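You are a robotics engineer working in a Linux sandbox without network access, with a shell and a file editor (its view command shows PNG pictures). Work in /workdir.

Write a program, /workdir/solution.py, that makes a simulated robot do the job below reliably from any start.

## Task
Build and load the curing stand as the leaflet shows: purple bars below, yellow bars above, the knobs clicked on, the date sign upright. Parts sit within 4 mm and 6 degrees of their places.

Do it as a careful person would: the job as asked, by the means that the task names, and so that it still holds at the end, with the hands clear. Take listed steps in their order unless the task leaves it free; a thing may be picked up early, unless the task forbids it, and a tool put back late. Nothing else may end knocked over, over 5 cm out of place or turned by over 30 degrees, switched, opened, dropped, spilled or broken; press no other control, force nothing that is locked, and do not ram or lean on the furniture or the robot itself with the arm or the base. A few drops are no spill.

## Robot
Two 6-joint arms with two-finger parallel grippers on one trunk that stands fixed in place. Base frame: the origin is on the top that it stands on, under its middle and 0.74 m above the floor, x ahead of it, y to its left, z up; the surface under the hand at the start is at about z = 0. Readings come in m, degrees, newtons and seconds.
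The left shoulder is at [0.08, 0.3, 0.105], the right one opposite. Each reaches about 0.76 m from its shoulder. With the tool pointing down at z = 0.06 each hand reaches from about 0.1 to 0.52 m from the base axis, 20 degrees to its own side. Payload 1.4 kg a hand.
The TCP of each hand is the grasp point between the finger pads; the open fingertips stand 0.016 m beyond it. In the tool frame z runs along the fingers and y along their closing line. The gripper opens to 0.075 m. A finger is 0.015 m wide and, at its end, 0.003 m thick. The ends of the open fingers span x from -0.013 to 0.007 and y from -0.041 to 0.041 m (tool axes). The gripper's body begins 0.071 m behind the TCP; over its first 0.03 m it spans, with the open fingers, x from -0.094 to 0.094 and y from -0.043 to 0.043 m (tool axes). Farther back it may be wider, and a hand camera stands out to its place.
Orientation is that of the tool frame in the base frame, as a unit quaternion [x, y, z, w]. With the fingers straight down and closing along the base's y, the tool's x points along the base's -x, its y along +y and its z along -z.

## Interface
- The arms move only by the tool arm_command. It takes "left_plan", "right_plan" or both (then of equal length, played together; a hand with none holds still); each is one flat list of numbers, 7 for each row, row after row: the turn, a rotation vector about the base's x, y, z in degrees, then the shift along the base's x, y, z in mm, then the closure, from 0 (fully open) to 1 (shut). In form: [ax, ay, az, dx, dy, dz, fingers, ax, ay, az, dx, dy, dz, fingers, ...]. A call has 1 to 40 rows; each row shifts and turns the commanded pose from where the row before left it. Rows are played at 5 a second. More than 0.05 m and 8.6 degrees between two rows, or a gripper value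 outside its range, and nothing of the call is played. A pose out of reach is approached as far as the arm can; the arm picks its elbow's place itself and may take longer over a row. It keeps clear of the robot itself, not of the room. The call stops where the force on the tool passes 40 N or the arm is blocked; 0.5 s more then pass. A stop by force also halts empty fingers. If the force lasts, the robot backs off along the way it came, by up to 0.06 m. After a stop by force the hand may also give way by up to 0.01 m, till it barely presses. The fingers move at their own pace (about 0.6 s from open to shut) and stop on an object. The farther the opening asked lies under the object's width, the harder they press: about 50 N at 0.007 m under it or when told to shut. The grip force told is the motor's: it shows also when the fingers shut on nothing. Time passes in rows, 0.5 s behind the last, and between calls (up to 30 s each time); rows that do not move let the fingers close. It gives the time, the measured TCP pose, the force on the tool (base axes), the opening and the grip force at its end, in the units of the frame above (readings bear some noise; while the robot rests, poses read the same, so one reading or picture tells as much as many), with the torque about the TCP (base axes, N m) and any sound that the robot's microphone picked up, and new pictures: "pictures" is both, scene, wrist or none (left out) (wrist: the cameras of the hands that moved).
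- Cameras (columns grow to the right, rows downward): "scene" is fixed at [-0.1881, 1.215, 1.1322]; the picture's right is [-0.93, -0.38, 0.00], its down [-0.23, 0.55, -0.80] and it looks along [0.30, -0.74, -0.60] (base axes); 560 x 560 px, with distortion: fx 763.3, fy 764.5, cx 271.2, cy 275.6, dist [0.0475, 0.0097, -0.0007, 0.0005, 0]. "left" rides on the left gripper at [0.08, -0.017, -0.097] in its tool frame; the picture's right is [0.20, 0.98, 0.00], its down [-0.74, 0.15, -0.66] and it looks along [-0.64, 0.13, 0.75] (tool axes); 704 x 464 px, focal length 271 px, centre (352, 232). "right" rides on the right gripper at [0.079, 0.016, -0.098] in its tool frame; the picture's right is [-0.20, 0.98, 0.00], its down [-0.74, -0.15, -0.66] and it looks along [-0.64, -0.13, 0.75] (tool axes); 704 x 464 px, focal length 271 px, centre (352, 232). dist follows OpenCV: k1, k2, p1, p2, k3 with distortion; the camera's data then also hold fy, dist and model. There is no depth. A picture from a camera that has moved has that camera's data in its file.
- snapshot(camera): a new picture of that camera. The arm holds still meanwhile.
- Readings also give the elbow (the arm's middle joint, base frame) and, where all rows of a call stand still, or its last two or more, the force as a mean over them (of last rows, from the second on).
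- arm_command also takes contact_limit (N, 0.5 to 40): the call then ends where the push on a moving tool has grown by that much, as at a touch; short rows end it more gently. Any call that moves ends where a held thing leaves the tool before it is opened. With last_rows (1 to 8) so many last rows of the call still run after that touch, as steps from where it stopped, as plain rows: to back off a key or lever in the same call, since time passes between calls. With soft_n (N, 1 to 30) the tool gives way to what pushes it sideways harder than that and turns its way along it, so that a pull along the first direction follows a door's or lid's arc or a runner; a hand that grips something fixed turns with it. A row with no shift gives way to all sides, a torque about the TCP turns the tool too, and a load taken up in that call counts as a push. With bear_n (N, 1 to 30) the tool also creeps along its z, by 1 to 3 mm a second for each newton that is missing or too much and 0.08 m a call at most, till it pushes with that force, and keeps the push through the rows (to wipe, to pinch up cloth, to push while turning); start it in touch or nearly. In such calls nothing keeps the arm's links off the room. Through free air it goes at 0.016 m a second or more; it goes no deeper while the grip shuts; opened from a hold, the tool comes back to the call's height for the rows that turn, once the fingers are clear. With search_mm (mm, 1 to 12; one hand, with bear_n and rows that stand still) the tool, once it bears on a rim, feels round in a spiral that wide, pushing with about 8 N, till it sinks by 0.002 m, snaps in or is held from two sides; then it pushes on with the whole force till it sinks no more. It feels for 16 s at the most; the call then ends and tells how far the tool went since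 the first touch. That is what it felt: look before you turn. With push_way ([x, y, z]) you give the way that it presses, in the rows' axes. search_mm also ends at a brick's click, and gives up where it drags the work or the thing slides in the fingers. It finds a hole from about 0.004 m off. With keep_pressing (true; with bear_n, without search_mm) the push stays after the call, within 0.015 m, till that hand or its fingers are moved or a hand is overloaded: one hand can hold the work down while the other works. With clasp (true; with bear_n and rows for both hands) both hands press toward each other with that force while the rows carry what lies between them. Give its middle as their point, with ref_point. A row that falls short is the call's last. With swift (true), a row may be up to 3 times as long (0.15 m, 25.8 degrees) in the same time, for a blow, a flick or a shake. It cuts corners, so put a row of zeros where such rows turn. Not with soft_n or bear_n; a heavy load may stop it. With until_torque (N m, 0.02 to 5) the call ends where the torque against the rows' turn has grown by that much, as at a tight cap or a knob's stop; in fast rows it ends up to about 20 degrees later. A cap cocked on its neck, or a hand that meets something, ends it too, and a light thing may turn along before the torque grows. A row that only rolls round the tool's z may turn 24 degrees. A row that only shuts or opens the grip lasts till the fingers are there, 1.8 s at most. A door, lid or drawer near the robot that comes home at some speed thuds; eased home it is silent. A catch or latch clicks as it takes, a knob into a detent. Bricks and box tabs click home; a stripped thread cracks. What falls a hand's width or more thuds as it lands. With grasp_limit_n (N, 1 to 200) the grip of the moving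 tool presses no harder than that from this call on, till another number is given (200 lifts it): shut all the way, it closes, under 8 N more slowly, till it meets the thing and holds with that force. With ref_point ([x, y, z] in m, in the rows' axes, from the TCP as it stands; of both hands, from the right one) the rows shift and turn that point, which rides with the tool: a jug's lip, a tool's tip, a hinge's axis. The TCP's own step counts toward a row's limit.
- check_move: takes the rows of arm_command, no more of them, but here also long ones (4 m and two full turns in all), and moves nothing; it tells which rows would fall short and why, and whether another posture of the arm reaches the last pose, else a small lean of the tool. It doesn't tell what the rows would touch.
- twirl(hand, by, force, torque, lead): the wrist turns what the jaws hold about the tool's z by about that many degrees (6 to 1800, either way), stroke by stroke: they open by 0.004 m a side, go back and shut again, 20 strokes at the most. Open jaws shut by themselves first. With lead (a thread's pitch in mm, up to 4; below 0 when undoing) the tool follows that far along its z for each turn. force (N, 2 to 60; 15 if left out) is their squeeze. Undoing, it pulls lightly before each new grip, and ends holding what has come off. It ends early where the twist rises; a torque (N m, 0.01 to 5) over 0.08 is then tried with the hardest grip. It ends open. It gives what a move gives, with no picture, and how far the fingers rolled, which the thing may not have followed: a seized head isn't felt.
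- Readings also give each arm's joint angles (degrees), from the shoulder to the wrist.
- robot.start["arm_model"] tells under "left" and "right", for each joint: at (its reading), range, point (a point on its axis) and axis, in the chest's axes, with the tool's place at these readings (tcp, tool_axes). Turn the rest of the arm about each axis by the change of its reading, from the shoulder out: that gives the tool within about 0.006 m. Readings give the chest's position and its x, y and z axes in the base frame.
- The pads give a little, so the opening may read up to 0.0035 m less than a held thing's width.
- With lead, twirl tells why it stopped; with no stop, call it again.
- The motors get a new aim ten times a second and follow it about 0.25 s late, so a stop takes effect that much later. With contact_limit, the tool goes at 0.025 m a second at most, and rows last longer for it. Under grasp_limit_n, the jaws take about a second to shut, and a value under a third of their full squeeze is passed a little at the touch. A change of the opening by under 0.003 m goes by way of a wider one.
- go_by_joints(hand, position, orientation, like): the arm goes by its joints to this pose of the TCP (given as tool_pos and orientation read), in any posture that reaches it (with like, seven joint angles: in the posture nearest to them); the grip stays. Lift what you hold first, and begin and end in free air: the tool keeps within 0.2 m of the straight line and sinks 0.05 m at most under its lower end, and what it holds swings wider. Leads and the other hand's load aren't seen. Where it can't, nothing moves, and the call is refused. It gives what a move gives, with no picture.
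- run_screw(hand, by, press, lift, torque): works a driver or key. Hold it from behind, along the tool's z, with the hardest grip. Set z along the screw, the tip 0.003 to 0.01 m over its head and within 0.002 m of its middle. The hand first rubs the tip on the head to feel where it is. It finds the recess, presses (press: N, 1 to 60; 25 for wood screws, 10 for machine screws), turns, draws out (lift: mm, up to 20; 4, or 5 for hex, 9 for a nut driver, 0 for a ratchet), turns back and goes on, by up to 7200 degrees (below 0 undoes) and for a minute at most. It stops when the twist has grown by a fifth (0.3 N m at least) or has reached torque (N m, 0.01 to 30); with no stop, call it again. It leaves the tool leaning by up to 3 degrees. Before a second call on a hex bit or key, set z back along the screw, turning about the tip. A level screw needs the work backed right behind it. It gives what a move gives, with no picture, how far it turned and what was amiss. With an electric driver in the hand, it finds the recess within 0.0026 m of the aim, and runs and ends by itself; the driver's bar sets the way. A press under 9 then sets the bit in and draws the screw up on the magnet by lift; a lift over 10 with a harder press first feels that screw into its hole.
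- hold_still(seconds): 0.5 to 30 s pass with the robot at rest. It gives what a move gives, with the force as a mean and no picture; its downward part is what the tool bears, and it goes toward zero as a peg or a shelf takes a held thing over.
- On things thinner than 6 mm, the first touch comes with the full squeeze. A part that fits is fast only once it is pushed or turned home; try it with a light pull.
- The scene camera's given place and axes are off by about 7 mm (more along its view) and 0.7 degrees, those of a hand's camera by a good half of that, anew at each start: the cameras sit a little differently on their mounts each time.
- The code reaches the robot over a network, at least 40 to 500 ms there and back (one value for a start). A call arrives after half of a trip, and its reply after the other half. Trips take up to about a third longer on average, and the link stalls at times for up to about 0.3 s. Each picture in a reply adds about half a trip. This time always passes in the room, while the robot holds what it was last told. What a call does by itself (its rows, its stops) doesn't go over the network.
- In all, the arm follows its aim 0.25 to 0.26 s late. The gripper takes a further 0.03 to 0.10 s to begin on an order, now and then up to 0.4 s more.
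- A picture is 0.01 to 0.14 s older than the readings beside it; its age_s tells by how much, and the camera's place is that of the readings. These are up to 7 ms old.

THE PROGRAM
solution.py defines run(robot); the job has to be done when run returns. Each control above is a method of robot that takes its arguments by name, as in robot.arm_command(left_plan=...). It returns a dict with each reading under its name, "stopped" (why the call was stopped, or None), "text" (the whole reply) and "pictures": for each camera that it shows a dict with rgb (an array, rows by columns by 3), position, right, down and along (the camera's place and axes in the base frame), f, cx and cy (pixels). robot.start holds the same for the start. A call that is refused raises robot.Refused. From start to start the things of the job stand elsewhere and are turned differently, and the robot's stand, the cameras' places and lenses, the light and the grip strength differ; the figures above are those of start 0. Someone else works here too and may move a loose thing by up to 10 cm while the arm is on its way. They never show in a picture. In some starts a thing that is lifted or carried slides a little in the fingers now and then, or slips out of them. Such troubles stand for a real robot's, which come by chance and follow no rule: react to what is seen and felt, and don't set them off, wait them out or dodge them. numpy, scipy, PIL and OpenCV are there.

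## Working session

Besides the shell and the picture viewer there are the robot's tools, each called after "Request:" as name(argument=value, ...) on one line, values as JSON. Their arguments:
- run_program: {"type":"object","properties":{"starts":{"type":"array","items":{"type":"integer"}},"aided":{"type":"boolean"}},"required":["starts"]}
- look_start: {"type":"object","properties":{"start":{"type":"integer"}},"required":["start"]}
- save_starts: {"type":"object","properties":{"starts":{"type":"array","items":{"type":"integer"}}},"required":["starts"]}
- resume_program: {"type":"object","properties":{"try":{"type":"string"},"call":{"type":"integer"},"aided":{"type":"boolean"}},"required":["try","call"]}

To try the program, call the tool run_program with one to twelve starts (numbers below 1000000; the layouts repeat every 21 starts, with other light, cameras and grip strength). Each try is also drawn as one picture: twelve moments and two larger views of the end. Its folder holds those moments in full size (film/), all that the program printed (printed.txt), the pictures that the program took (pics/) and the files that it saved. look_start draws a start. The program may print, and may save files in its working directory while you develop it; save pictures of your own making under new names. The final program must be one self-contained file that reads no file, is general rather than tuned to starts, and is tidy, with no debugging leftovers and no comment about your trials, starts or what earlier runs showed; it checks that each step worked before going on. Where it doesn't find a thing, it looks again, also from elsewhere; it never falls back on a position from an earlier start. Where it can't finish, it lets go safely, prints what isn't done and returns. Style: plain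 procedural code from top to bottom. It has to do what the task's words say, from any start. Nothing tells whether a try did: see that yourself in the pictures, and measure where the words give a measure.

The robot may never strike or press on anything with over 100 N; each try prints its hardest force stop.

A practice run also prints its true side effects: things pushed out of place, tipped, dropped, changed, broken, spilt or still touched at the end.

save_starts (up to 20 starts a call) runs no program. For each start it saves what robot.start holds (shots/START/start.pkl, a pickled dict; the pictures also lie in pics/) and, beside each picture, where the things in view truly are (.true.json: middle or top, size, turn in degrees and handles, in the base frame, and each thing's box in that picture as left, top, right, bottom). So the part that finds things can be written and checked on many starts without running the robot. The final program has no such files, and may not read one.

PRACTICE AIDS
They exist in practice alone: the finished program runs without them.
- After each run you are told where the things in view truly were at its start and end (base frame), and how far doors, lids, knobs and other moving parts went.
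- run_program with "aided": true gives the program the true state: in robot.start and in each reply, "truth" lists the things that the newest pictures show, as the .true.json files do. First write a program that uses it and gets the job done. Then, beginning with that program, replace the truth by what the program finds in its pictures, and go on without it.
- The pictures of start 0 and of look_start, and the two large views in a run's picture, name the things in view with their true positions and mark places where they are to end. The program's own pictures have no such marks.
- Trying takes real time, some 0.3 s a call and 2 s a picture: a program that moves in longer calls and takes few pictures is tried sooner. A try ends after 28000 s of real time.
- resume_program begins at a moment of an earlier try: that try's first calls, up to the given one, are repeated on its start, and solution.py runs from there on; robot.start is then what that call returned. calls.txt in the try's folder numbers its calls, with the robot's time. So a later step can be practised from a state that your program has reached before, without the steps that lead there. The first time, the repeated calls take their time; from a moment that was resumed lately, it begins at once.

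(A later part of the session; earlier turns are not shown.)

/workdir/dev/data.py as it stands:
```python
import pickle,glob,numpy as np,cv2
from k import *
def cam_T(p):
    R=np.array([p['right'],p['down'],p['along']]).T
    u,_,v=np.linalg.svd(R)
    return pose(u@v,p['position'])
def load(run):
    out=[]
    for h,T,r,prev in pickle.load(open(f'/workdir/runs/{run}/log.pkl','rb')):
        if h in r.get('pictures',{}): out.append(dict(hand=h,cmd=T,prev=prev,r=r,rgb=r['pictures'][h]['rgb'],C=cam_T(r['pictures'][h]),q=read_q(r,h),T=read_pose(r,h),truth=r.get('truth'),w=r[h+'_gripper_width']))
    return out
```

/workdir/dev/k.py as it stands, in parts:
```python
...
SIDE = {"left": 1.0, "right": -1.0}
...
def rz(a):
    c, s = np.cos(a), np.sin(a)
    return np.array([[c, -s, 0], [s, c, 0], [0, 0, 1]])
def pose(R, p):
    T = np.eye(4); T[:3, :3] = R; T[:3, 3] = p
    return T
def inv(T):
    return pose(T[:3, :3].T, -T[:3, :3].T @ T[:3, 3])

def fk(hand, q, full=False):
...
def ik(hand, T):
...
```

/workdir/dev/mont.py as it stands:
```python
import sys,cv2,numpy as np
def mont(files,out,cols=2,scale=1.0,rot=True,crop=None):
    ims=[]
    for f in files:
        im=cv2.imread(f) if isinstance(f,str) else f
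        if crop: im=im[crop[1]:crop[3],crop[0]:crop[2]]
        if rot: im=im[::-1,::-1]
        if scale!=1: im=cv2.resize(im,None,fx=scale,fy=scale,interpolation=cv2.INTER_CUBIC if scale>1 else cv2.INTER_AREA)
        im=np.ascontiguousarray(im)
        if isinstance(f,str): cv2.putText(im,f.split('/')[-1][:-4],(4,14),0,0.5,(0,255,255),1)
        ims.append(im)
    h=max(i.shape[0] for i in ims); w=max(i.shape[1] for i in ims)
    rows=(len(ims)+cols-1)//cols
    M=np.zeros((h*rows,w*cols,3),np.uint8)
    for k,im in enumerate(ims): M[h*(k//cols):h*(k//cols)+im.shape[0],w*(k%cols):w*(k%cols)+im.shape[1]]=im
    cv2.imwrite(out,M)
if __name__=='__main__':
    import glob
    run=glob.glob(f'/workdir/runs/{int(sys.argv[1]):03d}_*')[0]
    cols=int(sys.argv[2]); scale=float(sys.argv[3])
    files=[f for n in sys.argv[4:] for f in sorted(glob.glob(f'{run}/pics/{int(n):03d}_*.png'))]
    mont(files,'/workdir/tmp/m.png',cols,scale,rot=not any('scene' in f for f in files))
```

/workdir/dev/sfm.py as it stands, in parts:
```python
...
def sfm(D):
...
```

```bash
cd /workdir/dev; cat > armfit.py <<'E'
from data import *
from scipy.optimize import least_squares
np.set_printoptions(precision=2,suppress=True,linewidth=220)
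def vec(v): return pose(Rot.from_rotvec(v[:3]).as_matrix(),v[3:])
def unvec(T): return np.r_[Rot.from_matrix(T[:3,:3]).as_rotvec(),T[:3,3]]
def grav(h,q):
    def U(q):
        T,s,e,f,w=fk(h,q,True)
        return 9.81*(1.4*(s[2]+e[2])/2+1.0*(e[2]+f[2])/2+0.45*f[2]+0.4*w[2]+0.9*(T@[-0.03,0,-0.11,1])[2])
    return np.array([(U(q+d*0.01)-U(q-d*0.01))/np.radians(0.02) for d in np.eye(6)])
def prep(run):
    D=load(run); Cs,X,cnt,_=pickle.load(open(f'/workdir/runs/{run}/sfm.pkl','rb'))
    for d,C,c in zip(D,Cs,cnt): d['S']=C; d['cnt']=c; d['qr']=ik(d['hand'],d['T']); d['g']=-grav(d['hand'],d['qr']); d['dq']=ik(d['hand'],d['cmd'])-ik(d['hand'],d['prev'])
    M={h:vec(np.mean([unvec(inv(d['T'])@d['C']) for d in D if d['hand']==h],0)) for h in SIDE}
    return D,M
if __name__=='__main__':
  for run in ['005_start16','005_start14','005_start13','005_start6']:
    D,M=prep(run)
    D=[d for d in D if d['cnt']>80]
    for mode in [0,1,2]:
        def res(x,show=False):
            out=[];Q=[]
            for d in D:
                k=7+24*(d['hand']=='right'); S=d['S'].copy(); S[:3,3]*=1+x[6]; S=vec(x[:6])@S
                q=d['qr']+x[k+6:k+12]+(mode>0)*x[k+12:k+18]*d['g']+(mode>1)*x[k+18:k+24]*np.tanh(d['g']/0.05)
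                P=fk(d['hand'],q)@M[d['hand']]@vec(x[k:k+6])
                out.append(np.r_[Rot.from_matrix(S[:3,:3]@P[:3,:3].T).as_rotvec(degrees=True)/.3,(S[:3,3]-P[:3,3])*1000])
                if show: Q.append(ik(d['hand'],S@inv(M[d['hand']]@vec(x[k:k+6])))-q)
            if show: return np.array(out),np.array(Q)
            return np.r_[np.ravel(out),x[7:]/np.tile([.01]*3+[.004]*3+[3]*6+[3]*6+[2]*6,2)]
        x=least_squares(res,np.zeros(55),loss='soft_l1').x
        o,Q=res(x,True)
        print(run,'mode',mode,'rms rot',o[:,:3].std(0)*.3,'pos',o[:,3:].std(0),'joint',Q.std(0),'scale %.3f'%x[6])
        if mode==2:
            for k in (7,31): print('   mount',np.degrees(x[k:k+3]),x[k+3:k+6]*1000,'off',x[k+6:k+12],'comp',x[k+12:k+18],'play',x[k+18:k+24])
    pickle.dump((D,x,Q),open(f'/workdir/runs/{run}/fit.pkl','wb'))
  for d,q in zip(D,Q): print(d['hand'][0],d['qr'].round(),d['g'],np.sign(d['dq']).astype(int),q)
E
time python3 armfit.py
```

```text
005_start16 mode 0 rms rot [0.17 0.14 0.14] pos [0.62 0.57 0.54] joint [0.28 0.13 0.17 0.16 0.17 0.18] scale -0.001
005_start16 mode 1 rms rot [0.11 0.08 0.13] pos [0.6  0.49 0.44] joint [0.32 0.11 0.16 0.16 0.13 0.24] scale -0.001
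005_start16 mode 2 rms rot [0.11 0.08 0.13] pos [0.59 0.48 0.42] joint [0.29 0.12 0.16 0.15 0.12 0.22] scale -0.001
   mount [0.01 0.19 0.07] [ 0.63 -0.36  1.99] off [ 0.58  0.1  -0.53  3.11  2.28  0.98] comp [-0.    0.03  0.21  0.25  1.22  0.3 ] play [ 0.    0.11 -0.24  0.05  0.02  0.04]
   mount [-0.29  0.05 -0.06] [ 3.97 -1.41  5.41] off [-1.31  0.14  0.26  2.   -3.51  1.37] comp [ 0.    0.05  0.06  0.32  0.39 -0.03] play [0.   0.06 0.12 0.79 0.1  0.08]
005_start14 mode 0 rms rot [0.63 0.26 0.68] pos [3.01 4.92 1.54] joint [4.2  0.24 0.22 0.23 2.63 2.5 ] scale 0.012
005_start14 mode 1 rms rot [0.56 0.27 0.68] pos [3.04 4.85 1.39] joint [4.25 0.26 0.2  0.27 2.67 2.53] scale 0.012
005_start14 mode 2 rms rot [0.48 0.3  0.68] pos [3.32 4.83 1.3 ] joint [4.3  0.37 0.2  0.28 2.71 2.57] scale 0.012
   mount [ 0.4   0.03 -0.11] [ 1.9  -6.04 -3.8 ] off [ 3.46 -0.14 -0.99 -5.69 -0.57  1.27] comp [-0.    0.05  0.17  0.19  1.6  -0.54] play [ 0.    0.45 -0.43 -0.04 -0.07  0.08]
   mount [-0.15  0.06  0.09] [ 0.57 -1.17 -5.34] off [-4.44 -0.03  0.28  2.86 -1.44  1.87] comp [-0.    0.07  0.15  0.41  0.82 -0.47] play [-0.   -0.01  0.13  0.05  0.03  0.26]
005_start13 mode 0 rms rot [0.15 0.18 0.15] pos [0.54 0.49 0.75] joint [0.16 0.1  0.24 0.19 0.23 0.13] scale -0.013
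005_start13 mode 1 rms rot [0.12 0.09 0.14] pos [0.61 0.44 0.49] joint [0.13 0.15 0.26 0.18 0.15 0.12] scale -0.013
005_start13 mode 2 rms rot [0.11 0.09 0.14] pos [0.6  0.43 0.48] joint [0.12 0.15 0.26 0.18 0.15 0.12] scale -0.014
   mount [-0.4   0.58  0.28] [ 0.59 -2.02  6.1 ] off [-0.01 -0.16  0.46 -2.57 -0.29  1.49] comp [-0.    0.05  0.15  0.18  0.46 -0.66] play [-0.   -0.07  0.2   0.16 -0.    0.2 ]
   mount [ 0.19 -0.29 -0.09] [-1.15 -2.3   2.82] off [-0.55 -0.12  0.48 -1.32 -0.78  1.63] comp [ 0.    0.05 -0.02  0.36  0.98  0.61] play [ 0.   -0.05  0.21  0.05  0.09  0.12]
005_start6 mode 0 rms rot [0.14 0.16 0.12] pos [0.56 0.65 0.55] joint [0.18 0.17 0.21 0.16 0.18 0.13] scale -0.004
005_start6 mode 1 rms rot [0.12 0.08 0.11] pos [0.49 0.5  0.37] joint [0.15 0.13 0.16 0.12 0.13 0.11] scale -0.004
005_start6 mode 2 rms rot [0.11 0.08 0.11] pos [0.48 0.44 0.36] joint [0.15 0.1  0.16 0.11 0.14 0.1 ] scale -0.004
   mount [ 0.11 -0.11 -0.03] [ 0.12 -1.13 11.64] off [ 0.93  0.32 -0.87 -1.09 -0.93 -1.8 ] comp [-0.    0.05  0.13  0.57  1.26  0.05] play [-0.    0.14 -0.38 -0.53 -0.03  0.16]
   mount [-0.17  0.12 -0.01] [-0.08 -2.15 -0.15] off [-0.8   0.26 -0.26  0.35  0.31 -3.86] comp [ 0.    0.03  0.14  0.28  1.   -0.03] play [ 0.    0.3  -0.12  0.04  0.01  0.09]
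l [-21. -22.  90.  85.  81. -19.] [-0.    1.83  5.11  0.54  0.04  0.  ] [-1 -1  1  1 -1 -1] [ 0.32 -0.2   0.07  0.07  0.47  0.15]
l [-21. -22.  91.  84.  81. -19.] [-0.    1.76  5.11  0.54  0.04  0.  ] [0 0 0 0 0 0] [-0.08  0.14 -0.16  0.2   0.12 -0.14]
r [-22. -21.  90.  84.  80. -19.] [-0.    1.86  5.11  0.54  0.04  0.  ] [-1 -1  1  1 -1 -1] [-0.16  0.2  -0.31  0.21 -0.19 -0.16]
r [-22. -22.  91.  85.  80. -20.] [-0.    1.81  5.11  0.54  0.04  0.  ] [0 0 0 0 0 0] [-0.26  0.11 -0.16  0.13 -0.24 -0.14]
l [57. 20. 84. 68. 95. 48.] [-0.    8.8   5.68  0.11  0.05 -0.01] [ 1  1 -1 -1  1  1] [-0.04  0.04 -0.15  0.2  -0.12  0.02]
l [ 52.   6.  89.  59.  72. -56.] [-0.    6.94  6.07  0.57  0.05  0.03] [-1 -1  1 -1 -1 -1] [ 0.06  0.02 -0.04  0.01 -0.07 -0.03]
l [52. 14. 80. 78. 81. 39.] [-0.    7.72  5.58  0.11  0.15 -0.03] [ 1  1 -1  1  1  1] [-0.19  0.07 -0.06  0.01 -0.06  0.03]
l [  58.  -19.  114.   47.   96. -101.] [-0.    3.48  6.4   0.9  -0.14  0.07] [ 1 -1  1 -1  1 -1] [-0.02  0.01  0.07 -0.01  0.04 -0.08]
l [48.  9. 98. 49. 66. 57.] [-0.    7.46  6.03  0.47  0.27 -0.07] [-1 -1  1 -1 -1  1] [ 0.05 -0.09  0.2  -0.18  0.02  0.01]
l [ 69.  10.  79.  62. 101. -40.] [-0.    7.57  5.99  0.59 -0.15  0.05] [ 1  1 -1  1  1 -1] [-0.05 -0.01  0.13 -0.21 -0.06  0.03]
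l [41. 16. 76. 78. 67. 50.] [-0.    8.    5.6   0.16  0.28 -0.05] [-1  1 -1  1 -1  1] [ 0.02  0.11 -0.11  0.01 -0.07 -0.03]
l [ 56.   8.  86.  62.  89. -65.] [-0.    7.23  6.03  0.55 -0.1   0.05] [ 1 -1  1 -1  1 -1] [-0.08 -0.08  0.09 -0.02 -0.04  0.03]
l [50.  4. 95. 67. 78. 58.] [-0.    6.42  5.85  0.3   0.2  -0.04] [-1 -1  1 -1 -1  1] [ 0.12  0.06 -0.05  0.02  0.05 -0.01]
l [ 48.  22.  75.  61.  65. -17.] [-0.    9.35  5.95  0.41  0.17 -0.03] [-1  1 -1 -1 -1 -1] [-0.02 -0.08  0.17 -0.16 -0.14  0.  ]
l [ 68.  13. 100.  29. 104.  66.] [-0.    8.35  6.39  0.88 -0.01 -0.06] [ 1 -1  1 -1  1  1] [-0.13 -0.03 -0.05  0.07 -0.13  0.06]
l [ 54.  12.  85.  74.  72. -46.] [-0.    7.59  5.67  0.14  0.07 -0.01] [-1  1 -1  1 -1 -1] [ 0.09  0.09 -0.14  0.1  -0.08  0.09]
l [ 46.  36.  50.  80.  58. -11.] [-0.   10.82  5.51  0.21  0.24 -0.06] [-1  1 -1  1 -1  1] [ 0.03  0.31 -0.65  0.35 -0.09 -0.01]
l [40. 36. 59. 76. 61. 81.] [-0.   10.97  5.69  0.18  0.34 -0.03] [-1 -1  1 -1  1  1] [ 0.12  0.02 -0.02 -0.05  0.11  0.08]
l [ 53.   6.  88.  60.  67. -24.] [-0.    6.98  5.99  0.5   0.14 -0.02] [ 1 -1  1 -1  1 -1] [-0.27  0.19 -0.27  0.16 -0.09 -0.12]
l [ 48.   6. 103.  35.  83.  -2.] [-0.    7.27  6.28  0.74  0.05 -0.01] [-1  1  1 -1  1  1] [ 0.15 -0.21  0.24 -0.12  0.03  0.  ]
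l [ 58.  -5. 105.  50.  75. -19.] [-0.    5.43  6.16  0.6   0.08 -0.01] [ 1 -1  1  1 -1 -1] [-0.29 -0.02  0.06 -0.13 -0.13 -0.05]
l [-21. -22.  90.  84.  80. -18.] [-0.    1.82  5.11  0.55  0.04 -0.  ] [-1 -1  1  1  1 -1] [ 0.14 -0.04  0.07 -0.04  0.21 -0.07]
r [ 48. -42. 136.  47.  85.  27.] [-0.    0.37  6.3   0.82  0.08 -0.04] [ 1 -1  1 -1  1  1] [-0.21 -0.11  0.14 -0.11 -0.02 -0.08]
r [ 40.   2. 104.  66.  91. -52.] [-0.    6.03  5.67  0.11 -0.1   0.01] [-1  1 -1  1  1 -1] [ 0.13  0.04 -0.04  0.03 -0.02  0.02]
r [37.  9. 91. 77. 95.  9.] [-0.    6.87  5.51 -0.05 -0.02  0.01] [-1  1 -1  1  1  1] [ 0.11  0.12 -0.12  0.04 -0.18 -0.15]
r [ 27.  -5. 108.  59.  87.  54.] [-0.    5.14  5.93  0.36  0.12 -0.03] [-1 -1  1 -1 -1  1] [ 0.18  0.14 -0.19  0.12  0.14  0.01]
r [ 65.  17.  86.  75. 118.  94.] [-0.    8.29  5.62  0.05 -0.12 -0.01] [ 1  1 -1  1  1  1] [-0.08  0.07  0.01  0.05 -0.03  0.03]
r [ 32. -29. 119.  64.  91. -98.] [-0.    1.76  6.06  0.64 -0.12  0.05] [-1 -1  1 -1 -1 -1] [ 0.18 -0.05  0.04 -0.04  0.02 -0.03]
r [  3. -15. 116.  73.  61. -49.] [-0.    3.36  5.62  0.06  0.16 -0.03] [-1  1 -1  1 -1  1] [-0.07  0.08 -0.05  0.04 -0.07 -0.11]
r [  21.    4.   90.   82.   82. -102.] [-0.    6.2   5.61  0.12 -0.05  0.01] [ 1  1 -1  1  1 -1] [-0.15  0.1  -0.24  0.14 -0.02  0.01]
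r [ 29.  -4. 109.  64.  92. -65.] [-0.    5.15  5.8   0.24 -0.13  0.02] [ 1 -1  1 -1  1  1] [-0.1   0.06 -0.1   0.07  0.01 -0.06]
r [ 21. -16. 113.  68.  73.  83.] [-0.    3.42  5.87  0.34  0.25 -0.04] [-1 -1  1  1 -1  1] [ 0.33  0.04 -0.07 -0.05  0.29  0.29]
r [ 46. -24. 112.  60.  98.  47.] [-0.    2.45  6.05  0.69  0.02 -0.04] [ 1 -1 -1 -1  1 -1] [-0.07 -0.02  0.03  0.02  0.04  0.07]
r [  2. -16. 103.  82.  76. -64.] [-0.    3.14  5.56  0.23  0.01  0.01] [-1  1 -1  1 -1 -1] [ 0.25 -0.13  0.1  -0.1   0.16  0.25]
r [ 37. -11.  95.  82.  97. -19.] [-0.    3.76  5.46  0.23 -0.1   0.02] [ 1  1 -1  1  1  1] [ 0.04  0.01  0.03 -0.01  0.04  0.08]
r [ 37.   4.  99.  65. 100. 111.] [-0.    6.47  5.9   0.33  0.02 -0.03] [-1  1  1 -1  1  1] [ 0.06  0.07 -0.25  0.22 -0.17  0.01]
r [18. 11. 99. 68. 64. 39.] [-0.    7.2   5.48 -0.05  0.29 -0.05] [-1  1 -1  1 -1 -1] [ 0.03  0.01 -0.07  0.02 -0.03  0.1 ]
r [ 62. -47. 122.  77. 109. -53.] [-0.   -1.06  5.47  0.57 -0.23  0.07] [ 1 -1  1  1  1 -1] [ 0.04 -0.05  0.19 -0.03  0.17  0.1 ]
r [ 52. -22. 119.  60. 113. -93.] [-0.    2.7   6.06  0.54 -0.29  0.05] [-1  1 -1 -1  1 -1] [ 0.11 -0.05  0.02  0.11 -0.06 -0.05]
r [ 67. -36. 119.  82. 113. -54.] [-0.    0.29  5.5   0.29 -0.28  0.05] [ 1 -1  1  1 -1  1] [ 0.06  0.04  0.23 -0.08  0.18  0.19]
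r [ -1. -30. 132.  65.  59.  18.] [-0.    1.3   5.76  0.19  0.28 -0.07] [-1  1  1 -1 -1  1] [ 0.03 -0.16  0.13 -0.11 -0.05  0.11]
r [ 17. -30. 122.  62.  72. -25.] [-0.    1.45  5.99  0.54  0.09 -0.01] [ 1 -1 -1 -1  1 -1] [ 0.07 -0.13  0.08 -0.04  0.11  0.06]
r [ 27.  -6.  96.  78.  95. -41.] [-0.    4.65  5.61  0.2  -0.12  0.02] [ 1  1 -1  1  1 -1] [-0.09 -0.03  0.01 -0.   -0.03  0.09]
r [ 41.   4. 103.  63.  93.  22.] [-0.    6.31  5.7   0.14  0.02 -0.  ] [ 1  1  1 -1 -1  1] [-0.22 -0.   -0.04 -0.02  0.06 -0.13]
r [-22. -22.  91.  85.  80. -19.] [-0.    1.8   5.11  0.53  0.04  0.  ] [-1 -1 -1  1 -1 -1] [-0.19 -0.04  0.04  0.02 -0.3  -0.17]
real	1m31.350s
user	1m49.069s
sys	0m0.472s
```

```bash
cd /workdir
cd dev; python3 - <<'E'
from data import *
from mont import mont
im=cv2.imread('../runs/004_start2/pics/016_left.png')[::-1,::-1]
a=cv2.resize(im[225:464,55:655],None,fx=3,fy=3,interpolation=cv2.INTER_CUBIC)
im=cv2.imread('../runs/004_start2/pics/014_left.png')[::-1,::-1]
b=cv2.resize(im[270:390,180:380],None,fx=4.5,fy=4.5,interpolation=cv2.INTER_CUBIC)
c=cv2.resize(im[270:390,350:550],None,fx=4.5,fy=4.5,interpolation=cv2.INTER_CUBIC)
cv2.imwrite('../tmp/m.png',np.vstack([a,np.hstack([b,c])]))
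E
```

```text
(no output)
```

View /workdir/tmp/m.png

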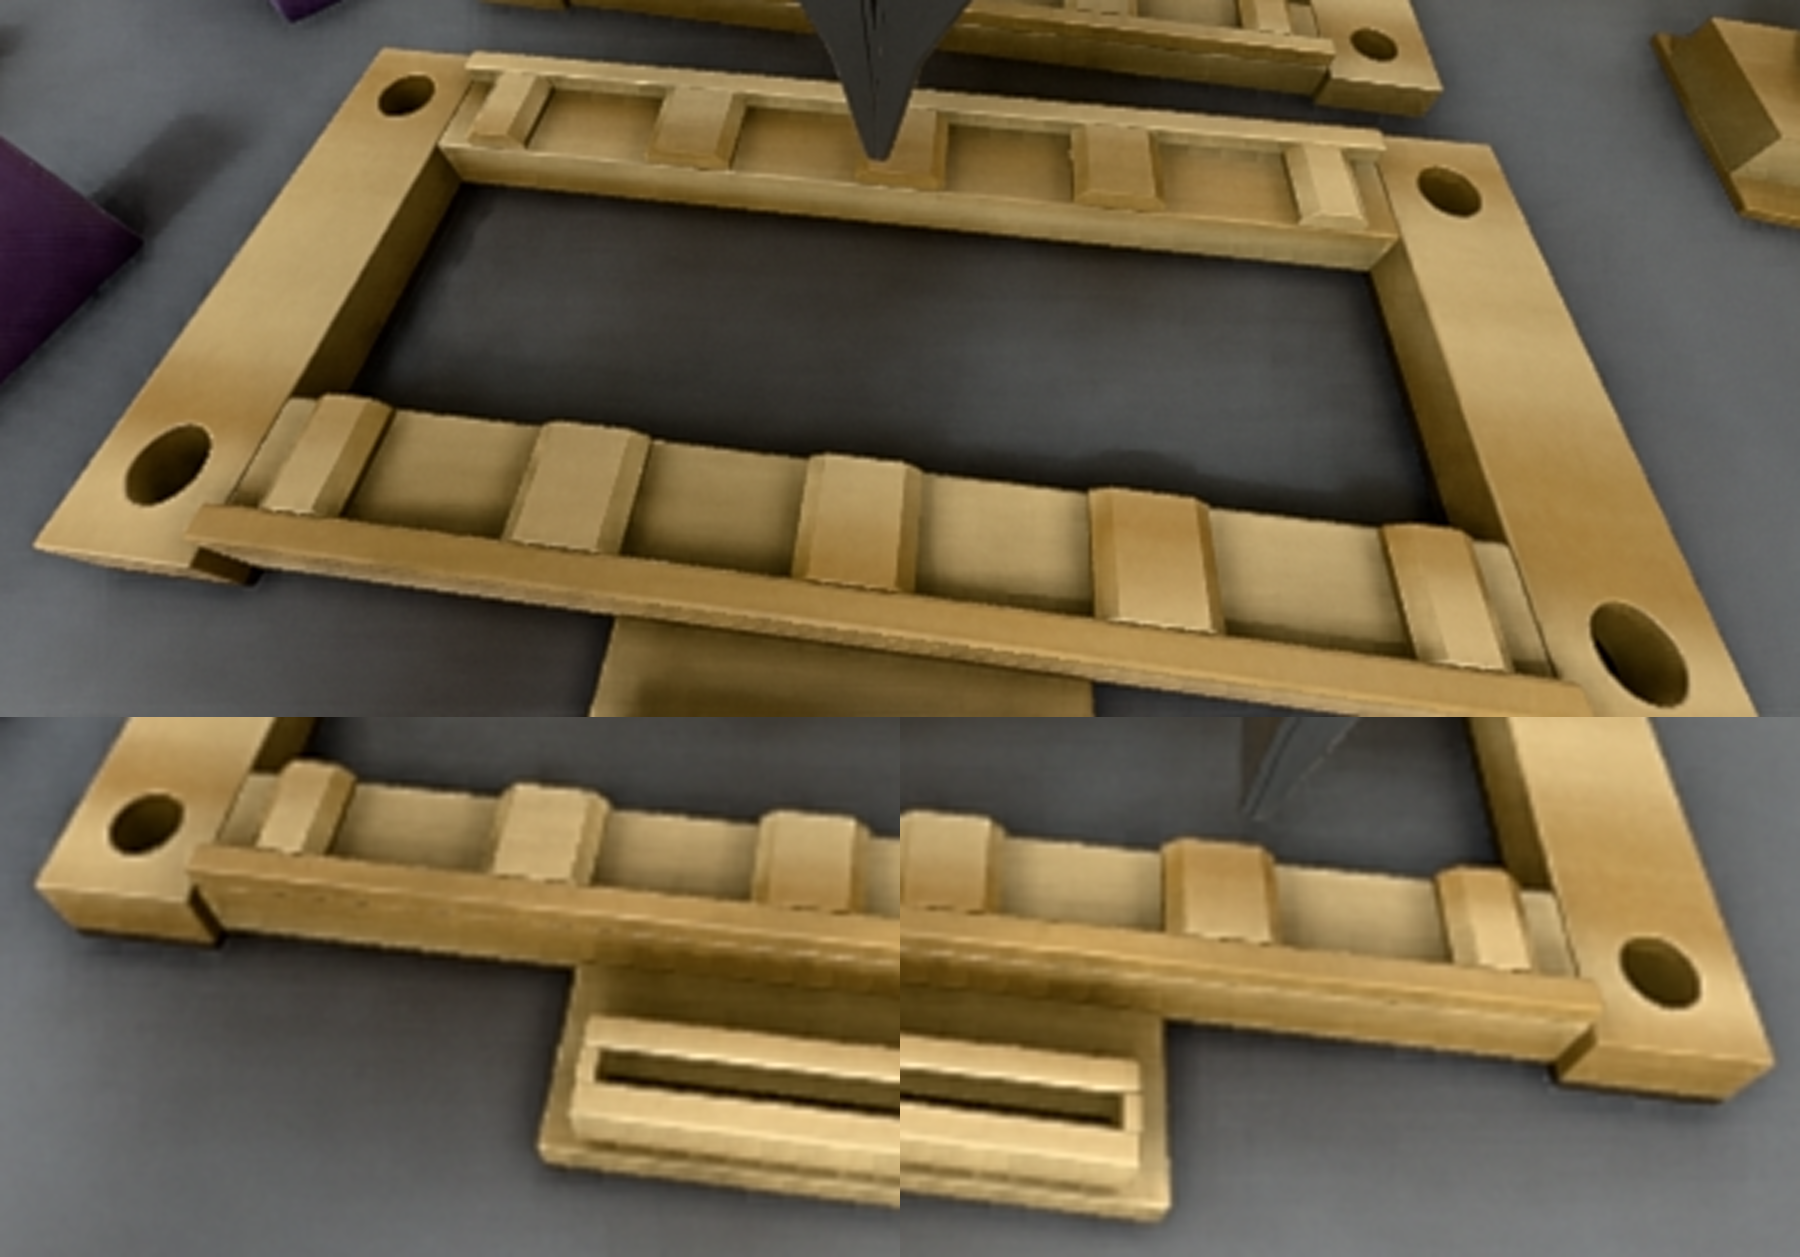

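```bash
cd /workdir/dev; cat > rough.py <<'E'
from data import *
from scipy.optimize import least_squares
F=270.8
names=dict(H=20,Xi=106,hx=121,hy=40,Xl=106,Yo=51,Yl=46,Hl=26,Hr=18,Yr=28,dt=6,db=9,Hd=25,p=46,Yd=30,e0=85,e1=93,Hc=22,px=40,pz=8,py=84,sx=35,sy0=66,sy1=80,sz=18,ix=31,iy0=70,iy1=76,zb=0)
A=[("-136,55,H",382,48),("-136,-55,H",34,546),("136,55,H",1491,145),("-Xi,-55,H",190,570),("-hx,hy,H",405,95),("-hx,-hy,H",168,464),("hx,hy,H",1449,191),("hx,-hy,H",1639,654),
("-Xl,-Yo,Hl",186,538),("-Xl,-Yl,Hl",203,506),("Xl,-Yl,Hl",1581,686),("-Xl,Yo,Hl",472,53),("-Xl,Yl,Hl",466,68),("Xl,Yo,Hl",1381,131),("Xl,Yl,Hl",1386,148),
("-Xi,Yr,Hr",440,146),("Xi,Yr,Hr",1398,236),("-Xi,-Yr,Hr",290,399),("Xi,-Yr,Hr",1508,545),("-Xi,Yr,0",461,182),("Xi,Yr,0",1369,270),
("-dt,-Yd,Hd",820,455),("dt,-Yd,Hd",903,461),("-db,-Yr,Hc",808,463),("db,-Yr,Hc",921,470),("p-dt,-Yd,Hd",1105,488),("p+dt,-Yd,Hd",1195,497),("-p-dt,-Yd,Hd",552,423),("-p+dt,-Yd,Hd",628,429),
("e0,-Yd,Hd",1413,526),("e1,-Yd,Hd",1468,531),("-e0,-Yd,Hd",366,400),("-e1,-Yd,Hd",322,395),("p-dt,Yd,Hd",1087,192),("p+dt,Yd,Hd",1145,197),("e0,Yd,Hd",1318,211),("e1,Yd,Hd",1356,215)]
A=[(e,55+(x+.5)/3,225+(y+.5)/3) for e,x,y in A]
Bl=[("-136,-55,H",36,884),("-136,-55,0",79,931),("-Xi,-55,0",217,945),("-Xi,-55,H",186,897),("-hx,-hy,H",146,824),("-Xl,-Yl,Hl",199,843),("-px,-py,pz",537,1146),("-sx,-sy0,sz",587,1016),("-sx,-sy1,sz",571,1106),("-ix,-iy0,sz",598,1046),("-ix,-iy1,sz",592,1081)]
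Br=[("136,-55,H",1773,1060),("136,-55,0",1722,1102),("Xi,-55,0",1560,1083),("hx,-hy,H",1660,972),("Xl,-Yl,Hl",1594,983),("px,-py,pz",1170,1208),("px,-py,0",1164,1222),("sx,-sy0,sz",1139,1063),("sx,-sy1,sz",1139,1165),("ix,-iy0,sz",1122,1092),("ix,-iy1,sz",1122,1129)]
B=[(e,180+(x+.5)/4.5,270+(y-717+.5)/4.5) for e,x,y in Bl]+[(e,350+(x-900+.5)/4.5,270+(y-717+.5)/4.5) for e,x,y in Br]+[("hx,hy,H",640/1.3,319/1.3),("136,55,H",656/1.3,308/1.3)]
import json
Tb=pose(rz(np.radians(-87)),[0.3155,0.177,0])
Cs=[inv(Tb)@cam_T(json.load(open(f'../runs/004_start2/pics/{n}_left.json'))) for n in ('016','014')]
def res(x):
    v=dict(zip(names,x[12:])); out=[]
    for k,L in enumerate((A,B)):
        C=Cs[k]@pose(Rot.from_rotvec(x[6*k:6*k+3]/1000).as_matrix(),x[6*k+3:6*k+6]/1000)
        for e,u,w in L:
            c=inv(C)@np.r_[np.array(eval(e,{},v))/1000,1]
            out+=[c[0]/c[2]*F+352-(704-u),c[1]/c[2]*F+232-(464-w)]
    return np.r_[out,(x[12:]-list(names.values()))*.02]
r=least_squares(res,np.r_[np.zeros(12),list(names.values())],loss='soft_l1',f_scale=.5)
print({k:round(float(v),1) for k,v in zip(names,r.x[12:])},r.fun.std())
E
python3 rough.py
```

```text
{'H': 16.8, 'Xi': 108.3, 'hx': 122.3, 'hy': 41.2, 'Xl': 108.0, 'Yo': 51.6, 'Yl': 47.0, 'Hl': 22.1, 'Hr': 16.0, 'Yr': 28.3, 'dt': 7.1, 'db': 10.0, 'Hd': 22.8, 'p': 48.0, 'Yd': 28.6, 'e0': 89.7, 'e1': 98.0, 'Hc': 17.3, 'px': 39.8, 'pz': 7.0, 'py': 84.8, 'sx': 32.8, 'sy0': 69.3, 'sy1': 83.6, 'sz': 22.8, 'ix': 30.3, 'iy0': 73.8, 'iy1': 79.2, 'zb': 0.0} 0.5414512668122107
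```

```bash
cd /workdir/dev; cat > e.py <<'E'
from k import *
from scipy.spatial import ConvexHull

FOCAL, CENTRE = 270.8, np.array([351.5, 231.5])

def unit(v):
    return v / np.maximum(np.linalg.norm(v, axis=-1, keepdims=True), 1e-12)
def apply(T, P):
    return P @ T[:3, :3].T + T[:3, 3]
def twist(v):
    return pose(Rot.from_rotvec(v[:3]).as_matrix(), v[3:6])
def untwist(T):
    return np.r_[Rot.from_matrix(T[:3, :3]).as_rotvec(), T[:3, 3]]
def box(x0, x1, y0, y1, z0, z1):
    return np.array([[x, y, z] for x in (x0, x1) for y in (y0, y1) for z in (z0, z1)], float)
def ring(r, z, n=24, x=0.0, y=0.0):
    a = np.arange(n) * 2 * np.pi / n
    return np.c_[x + r * np.cos(a), y + r * np.sin(a), np.full(n, float(z))]
def lathe(profile, n=24):
    return np.vstack([ring(r, z, n) for r, z in profile])

def make_shape(solids, holes=(), step=2.5):
    """Convex solids and round holes (mm) -> face planes and sample points along the edges (m)."""
    planes, balls, rows, src = [], [], [], []
    for k, V in enumerate(solids):
        hull = ConvexHull(V)
        planes.append(np.unique(hull.equations.round(6), axis=0) * [1, 1, 1, 0.001])
        balls.append(np.r_[V.mean(0), np.linalg.norm(V - V.mean(0), axis=1).max()] / 1000)
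        for f, tri in enumerate(hull.simplices):
            for m, g in enumerate(hull.neighbors[f]):
                n1, n2 = hull.equations[f, :3], hull.equations[g, :3]
                if g < f or n1 @ n2 > 0.9995:
                    continue
                ia, ib = np.delete(tri, m)
                a, b = V[ia], V[ib]
                n = max(1, int(np.linalg.norm(b - a) / step))
                for t in (np.arange(n) + 0.5) / n:
                    rows.append(np.r_[(a + t * (b - a)) / 1000, unit(b - a), n1, n2, k]); src.append((k,ia,ib,t))
    for j,(x, y, z, r) in enumerate(holes):
        for m,p in enumerate(ring(1, 0, 24)):
            rows.append(np.r_[([x, y, z] + r * p) / 1000, -p[1], p[0], 0, 0, 0, 1, 0, 0, 1, -1]); src.append((-1,j,m,0))
    E = np.array(rows)
    keep = np.ones(len(E), bool)
    beside = np.sign((np.cross(E[:, 3:6], E[:, 6:9]) * E[:, 9:12]).sum(1))[:, None]
    for k, Q in enumerate(planes):
        for probe in (E[:, 6:9], E[:, 9:12]):
            depth = ((E[:, :3] + 2e-4 * probe) @ Q[:, :3].T + Q[:, 3]).max(1)
            flush = (probe @ Q[:, :3].T > 0.999) & (np.abs(E[:, :3] @ Q[:, :3].T + Q[:, 3]) < 1e-5)
            on = (E[:, :3] @ Q[:, :3].T + Q[:, 3]).max(1)
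            keep &= ~((E[:, 12] != k) & (E[:, 12] >= 0) & ((on < -1e-5) | ((on < 1e-5) & flush.any(1))))
    E = E[keep]
    return dict(planes=planes, balls=np.array(balls), P=E[:, :3], D=E[:, 3:6], N1=E[:, 6:9], N2=E[:, 9:12],
                sharp=((E[:, 6:9] * E[:, 9:12]).sum(1) < 0.8) | (E[:, 12] < 0), src=np.array(src)[keep], corners=np.vstack(solids) / 1000)

def hidden(eye, P, shape, T, grow=-0.0002):
    """Which points lie behind the shape (at pose T), seen from eye."""
    eye, P = apply(inv(T), eye), apply(inv(T), P)
    d = P - eye
    way = unit(d)
    out = np.zeros(len(P), bool)
    for Q, ball in zip(shape["planes"], shape["balls"]):
        c = ball[:3] - eye
        near = np.nonzero(~out & (c @ c - (way @ c) ** 2 < (ball[3] + 2 * abs(grow)) ** 2))[0]
        if len(near):
            rate = d[near] @ Q[:, :3].T
            t = (grow - Q[:, :3] @ eye - Q[:, 3]) / np.where(np.abs(rate) < 1e-12, 1e-12, rate)
            first = np.where(rate < 0, t, 0.0).max(1)
            last = np.where(rate >= 0, t, 1.0).min(1)
            out[near] = first < last
    return out

def project(C, P):
    c = (P - C[:3, 3]) @ C[:3, :3]
    return c[..., :2] / np.maximum(c[..., 2:], 1e-3) * FOCAL + CENTRE

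def seen_edges(view, C, shape, T, others=()):
    eye = apply(inv(T), C[:3, 3])
    ray = unit(eye - shape["P"])
    f1, f2 = (ray * shape["N1"]).sum(1), (ray * shape["N2"]).sum(1)
    outline = (f1 > 0) != (f2 > 0)
    i = np.nonzero(outline | (shape["sharp"] & (f1 > 0)))[0]
    P = apply(T, shape["P"][i])
    uv = project(C, P)
    ok = (uv > 4).all(1) & (uv < [699, 459]).all(1) & ((P - C[:3, 3]) @ C[:3, 2] > 0.02)
    i, P, uv = i[ok], P[ok], uv[ok]
    ok = view["clear"][uv[:, 1].round().astype(int), uv[:, 0].round().astype(int)] & ~hidden(C[:3, 3], P, shape, T)
    for other, place in others:
        ok[ok] = ~hidden(C[:3, 3], P[ok], other, place, 0.0008)
    i, P, uv = i[ok], P[ok], uv[ok]
    along = unit(project(C, P + 1e-4 * shape["D"][i] @ T[:3, :3].T) - uv)
    return i, P, uv, np.c_[-along[:, 1], along[:, 0]], outline[i]

def profiles(img, uv, n, reach):
    s = np.arange(-reach - 1, reach + 1.01, 0.5)
    out = 0
    for t in (-1.0, 0.0, 1.0):
        xy = (uv[:, None] + s[:, None] * n[:, None] + t * np.c_[n[:, 1], -n[:, 0]][:, None]).astype(np.float32)
        out = out + cv2.remap(img, xy[..., 0], xy[..., 1], cv2.INTER_CUBIC, borderMode=cv2.BORDER_REPLICATE) / 3
    return s[1:-1], out[:, 2:] - out[:, :-2]

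def peaks(s, G, sigma, guess=0.0):
    top = (G[:, 1:-1] >= G[:, :-2]) & (G[:, 1:-1] > G[:, 2:])
    score = top * np.sqrt(np.maximum(G[:, 1:-1],0)) * np.exp(-0.5 * ((s[1:-1] - np.reshape(guess, (-1, 1))) / sigma) ** 2)
    j = score.argmax(1) + 1
    k = np.arange(len(G))
    a, b, c = G[k, j - 1], G[k, j], G[k, j + 1]
    return s[j] + 0.25 * (a - c) / np.minimum(a - 2 * b + c, -1e-6) * top[k, j - 1], b * (score.max(1) > 0)

def point_jac(C, P, n):
    """How a point's picture moves along n (px) when the point moves (m)."""
    c = (P - C[:3, 3]) @ C[:3, :3]
    return np.c_[n, -(n * c[:, :2]).sum(1) / c[:, 2]] * (FOCAL / c[:, 2:]) @ C[:3, :3].T
E
cat > geo.py <<'E'
from e import *
from data import *
import armfit,sys
BASE=dict(H=18,Xi=108,hx=122,hy=41,hr=6.5,Yo=51.5,Yl=47,Hl=24,Hr=16.5,Yr=28.3,dt=7.1,db=10,Hd=23.5,p=48,ch=3,e0=86.5,e1=101,px=39.8,pz=7,py=84.5,sx=33,sy0=69,sy1=83.5,sz=25,ix=30.5,iy0=73.5,iy1=79,L=136,W=55,Yd=28.4,zr=0.01)
DECK=dict(BASE,H=11,hr=6,Hl=18,Hr=10,Hd=17)
def frame(v,holder):
    globals().update(v)
    S=[]
    for s in (1,-1):
        S+=[box(s*Xi,s*L,-W,W,0,H),box(-Xi,Xi,s*Yr,s*Yo,zr,Hr),box(-Xi,Xi,s*Yl,s*Yo,Hr,Hl)]
        c=db-dt
        for a,b in [(-e1,-e0),(-p-db,-p+db),(-db,db),(p-db,p+db),(e0,e1)]:
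            S.append(np.vstack([box(a,b,s*Yd,s*Yl,Hr,Hd-ch),box(a+c,b-c,s*(Yd+c),s*Yl,Hd,Hd)[::2]]))
    if holder: S+=[box(-px,px,-py,-Yo,0,pz),box(-sx,sx,-iy0,-sy0,pz,sz),box(-sx,sx,-sy1,-iy1,pz,sz),box(-sx,-ix,-iy1,-iy0,pz,sz),box(ix,sx,-iy1,-iy0,pz,sz)]
    return S,[(a*hx,b*hy,H,hr) for a in (1,-1) for b in (1,-1)]
def pts(sh,S,Hs):
    return np.array([(S[int(k)][int(a)]*(1-t)+S[int(k)][int(b)]*t) if k>=0 else np.array(Hs[int(a)][:3])+Hs[int(a)][3]*ring(1,0)[int(b)] for k,a,b,t in sh['src']])/1000
def param_jac(fn,v):
    S,Hs=fn(v); sh=make_shape(S,Hs); P0=pts(sh,S,Hs)
    return sh,np.stack([pts(sh,*fn(dict(v,**{k:v[k]+1})))-P0 for k in v],2)
def mkview(d):
    m=np.ones((464,704),np.uint8)
    if d['w']<0.02: cv2.fillPoly(m,[np.array([[340,175],[365,175],[455,300],[530,400],[530,464],[170,464],[170,400],[250,300]])],0)
    else: m[160:,110:590]=0
    return dict(clear=m>0,img=cv2.GaussianBlur(d['rgb'].astype(np.float32),(0,0),0.6))
def draw(rgb,uvs,scale=3,crop=None):
    im=cv2.resize(rgb[:,:,::-1],None,fx=scale,fy=scale,interpolation=cv2.INTER_CUBIC)
    for uv in uvs:
        for p in uv: cv2.circle(im,tuple((((p+.5)*scale-.5)*16).astype(int)),12,(255,0,0),-1,cv2.LINE_AA,4)
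    if crop is None:
        a=np.vstack(uvs); crop=np.r_[np.maximum(a.min(0)-10,0),a.max(0)+10]
    crop=(np.array(crop)*scale).astype(int)
    return im[crop[1]:crop[3],crop[0]:crop[2]]
def truth_pose(d,name):
    t=[t for t in d['truth'] if t['name']==name][0]
    T=pose(rz(np.radians(t['yaw'])),t['centre'][:2]+[0])
    return T@pose(np.eye(3),[0,0.0145*(name[0]=='c'),0])
if __name__=='__main__':
    views=[];objs=[]
    for run in ['005_start16','005_start13','005_start6']:
        D,x,_=pickle.load(open(f'../runs/{run}/fit.pkl','rb'))
        o=len(objs); objs+=[truth_pose(D[0],'curing stand base'),truth_pose(D[0],'slatted deck')]
        for d in D:
            S=d['S'].copy(); S[:3,3]*=1+x[6]; S=armfit.vec(x[:6])@S
            if np.linalg.norm(S[:3,3]-objs[o][:3,3])<0.33: views.append(dict(mkview(d),C=S,C0=S.copy(),o=o,rgb=d['rgb']))
    print(len(views))
    V=[dict(BASE),dict(DECK)]; nb=len(BASE); names=list(BASE)
    for it,sig in enumerate([4,4,3,3,2,2,1.5,1.5,1,1,1,1,.8,.8,.8,.8,.8]):
        sh=[param_jac(lambda v:frame(v,k==0),V[k]) for k in (0,1)]
        N=2*nb+6*len(objs)+6*len(views); Hm=np.zeros((N,N)); g=np.zeros(N); es=[]
        for vi,w in enumerate(views):
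            w['uv']=[]
            for k in (0,1):
                T=objs[w['o']+k]
                i,P,uv,n,_=seen_edges(w,w['C'],sh[k][0],T,[(sh[1-k][0],objs[w['o']+1-k])])
                if len(i)<10: continue
                w['uv'].append(uv)
                s,G=profiles(w['img'],uv,n,8); off,st=peaks(s,np.linalg.norm(G,axis=2),sig)
                Jp=point_jac(w['C'],P,n)
                wt=np.minimum(st/25,1)/(1+(off/(sig*.5))**2)**2; es.append(off[st>10])
                J=np.c_[np.einsum('ni,nij->nj',Jp@T[:3,:3],sh[k][1][i]),np.cross(P-T[:3,3],Jp),Jp,-np.cross(P-w['C'][:3,3],Jp),-Jp]
                c=np.r_[k*nb+np.arange(nb),2*nb+6*(w['o']+k)+np.arange(6),2*nb+6*len(objs)+6*vi+np.arange(6)]
                Hm[np.ix_(c,c)]+=J.T@(J*wt[:,None]); g[c]+=J.T@(wt*off)
            c=2*nb+6*len(objs)+6*vi+np.arange(6); pw=np.array([1/.003]*3+[1/.001]*3)**2*(30 if it<3 else 1)
            Hm[c,c]+=pw; g[c]-=pw*np.r_[Rot.from_matrix(w['C'][:3,:3]@w['C0'][:3,:3].T).as_rotvec(),w['C'][:3,3]-w['C0'][:3,3]]
        pw=np.r_[[1e9 if (it<4 or n in('L',)) else 5 for n in names]*2,np.full(6*len(objs),1e3),np.zeros(6*len(views))]
        st=np.linalg.solve(Hm+np.diag(pw),g)
        for k in (0,1):
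            for j,n in enumerate(names): V[k][n]+=st[k*nb+j]
        for j,T in enumerate(objs):
            v=st[2*nb+6*j:][:6]; T[:3,:3]=Rot.from_rotvec(v[:3]).as_matrix()@T[:3,:3]; T[:3,3]+=v[3:]
        for j,w in enumerate(views):
            v=st[2*nb+6*len(objs)+6*j:][:6]; T=w['C']; T[:3,:3]=Rot.from_rotvec(v[:3]).as_matrix()@T[:3,:3]; T[:3,3]+=v[3:]
        print(it,np.median(np.abs(np.concatenate(es))).round(3),end='; ')
    for k in (0,1): print('\n',{n:round(float(v),1) for n,v in V[k].items()})
    for T in objs: print(untwist(T).round(4))
    pickle.dump((V,objs,views),open('../tmp/geo.pkl','wb'))
    w=min(views,key=lambda w:np.linalg.norm(w['C'][:3,3]-objs[w['o']][:3,3]))
    cv2.imwrite('../tmp/m.png',draw(w['rgb'],w['uv'],3.5))
E
time python3 geo.py
```

```text
95
0 1.931; 1 1.825; 2 1.44; 3 1.391; 4 1.01; 5 0.97; 6 0.802; 7 0.787; 8 0.662; 9 0.656; 10 0.648; 11 0.642; 12 0.613; 13 0.608; 14 0.603; 15 0.598; 16 0.591; 
 {'H': 18.8, 'Xi': 107.9, 'hx': 122.2, 'hy': 41.0, 'hr': 6.2, 'Yo': 51.9, 'Yl': 47.0, 'Hl': 24.7, 'Hr': 18.7, 'Yr': 28.1, 'dt': 7.0, 'db': 9.8, 'Hd': 24.8, 'p': 47.9, 'ch': 3.2, 'e0': 86.5, 'e1': 100.7, 'px': 39.4, 'pz': 8.0, 'py': 83.9, 'sx': 33.2, 'sy0': 69.1, 'sy1': 83.8, 'sz': 26.6, 'ix': 30.4, 'iy0': 73.2, 'iy1': 79.0, 'L': 136.0, 'W': 54.8, 'Yd': 28.0, 'zr': 2.7}

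 {'H': 11.0, 'Xi': 108.1, 'hx': 122.2, 'hy': 40.9, 'hr': 5.8, 'Yo': 52.6, 'Yl': 47.6, 'Hl': 18.0, 'Hr': 10.7, 'Yr': 28.2, 'dt': 7.0, 'db': 9.8, 'Hd': 18.0, 'p': 48.2, 'ch': 3.1, 'e0': 86.6, 'e1': 100.4, 'px': 39.8, 'pz': 7.0, 'py': 84.5, 'sx': 33.0, 'sy0': 69.0, 'sy1': 83.5, 'sz': 25.0, 'ix': 30.5, 'iy0': 73.5, 'iy1': 79.0, 'L': 136.0, 'W': 55.0, 'Yd': 28.1, 'zr': 0.9}
[ 0.    0.01 -1.59  0.32  0.09 -0.  ]
[-0.01  0.01 -1.53  0.46  0.07 -0.  ]
[ 0.   -0.    1.57  0.3  -0.03 -0.  ]
[ 0.02 -0.01 -1.57  0.46 -0.12 -0.01]
[-0.02  0.01 -1.67  0.31 -0.13 -0.  ]
[ 0.01  0.02 -1.57  0.46 -0.12 -0.  ]
real	0m58.317s
user	1m31.650s
sys	0m1.406s
```

View /workdir/tmp/m.png

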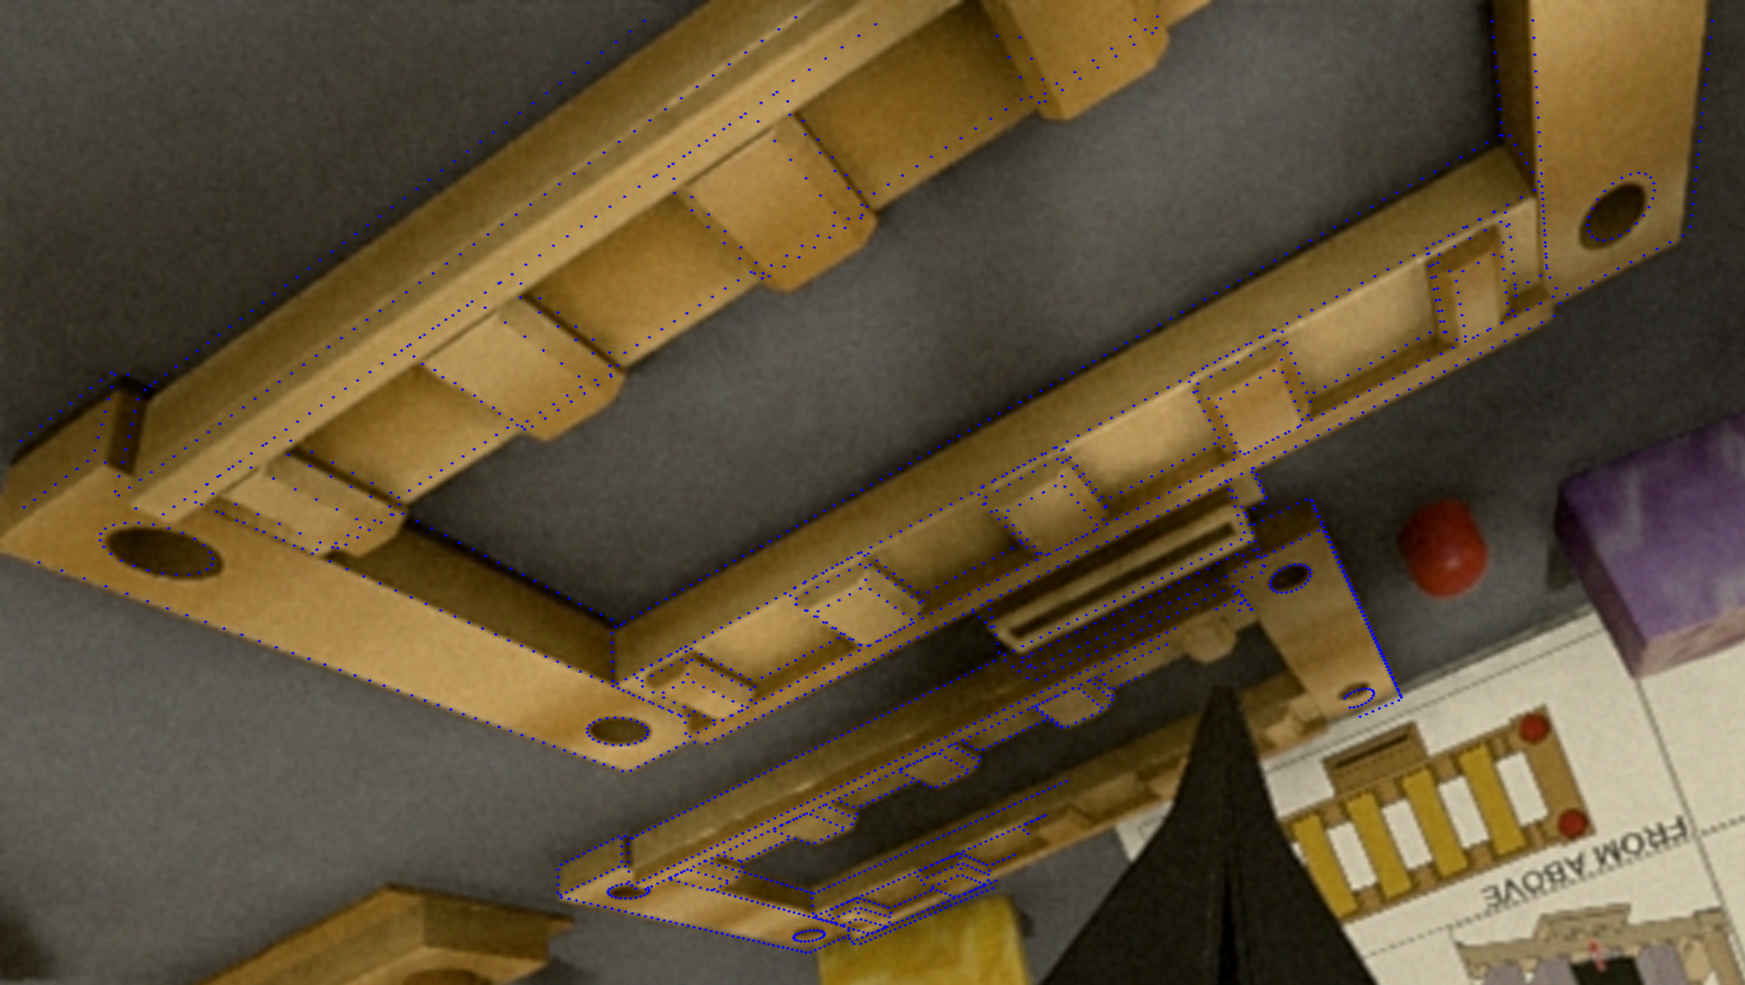

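```bash
cd /workdir/dev; cat > col.py <<'E'
import pickle,numpy as np,cv2
tiles=[]
for s in range(20):
    st=pickle.load(open(f'../shots/{s}/start.pkl','rb'))
    H=np.zeros((240,320))
    info=[]
    for h in ('left','right'):
        im=cv2.GaussianBlur(st['pictures'][h]['rgb'].astype(np.float32),(0,0),1.0)
        L=np.log(im+8)
        u=L[...,0]-L[...,2]; v=L[...,1]-(L[...,0]+L[...,2])/2
        top=(slice(0,130),slice(None))
        m=(np.abs(u[top])<0.45)&(np.abs(v[top])<0.12)&(im[top].mean(2)>30)
        u0,v0=np.median(u[top][m]),np.median(v[top][m])
        info.append(f"{u0:.2f},{v0:.2f},{np.median(im[top][m]):.0f}")
        ok=im.max(2)>45
        H+=np.histogram2d(-(v-v0)[ok],(u-u0)[ok],[240,320],[[-1.0,1.0],[-0.6,2.6]])[0]
    t=cv2.applyColorMap((np.clip(np.log1p(H)/5,0,1)*255).astype(np.uint8),cv2.COLORMAP_INFERNO)
    for x in np.arange(-0.5,2.6,0.5): t[::4,int((x+.6)*100)]=(0,160,0)
    for y in np.arange(-0.75,1,0.25): t[int((y+1)*120),::4]=(0,160,0)
    cv2.putText(t,f"{s} "+' '.join(info),(2,12),0,0.42,(255,255,255))
    tiles.append(t)
cv2.imwrite('../tmp/m.png',np.vstack([np.hstack(tiles[i:i+5]) for i in range(0,20,5)]))
E
python3 col.py
```

```text
(no output)
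```

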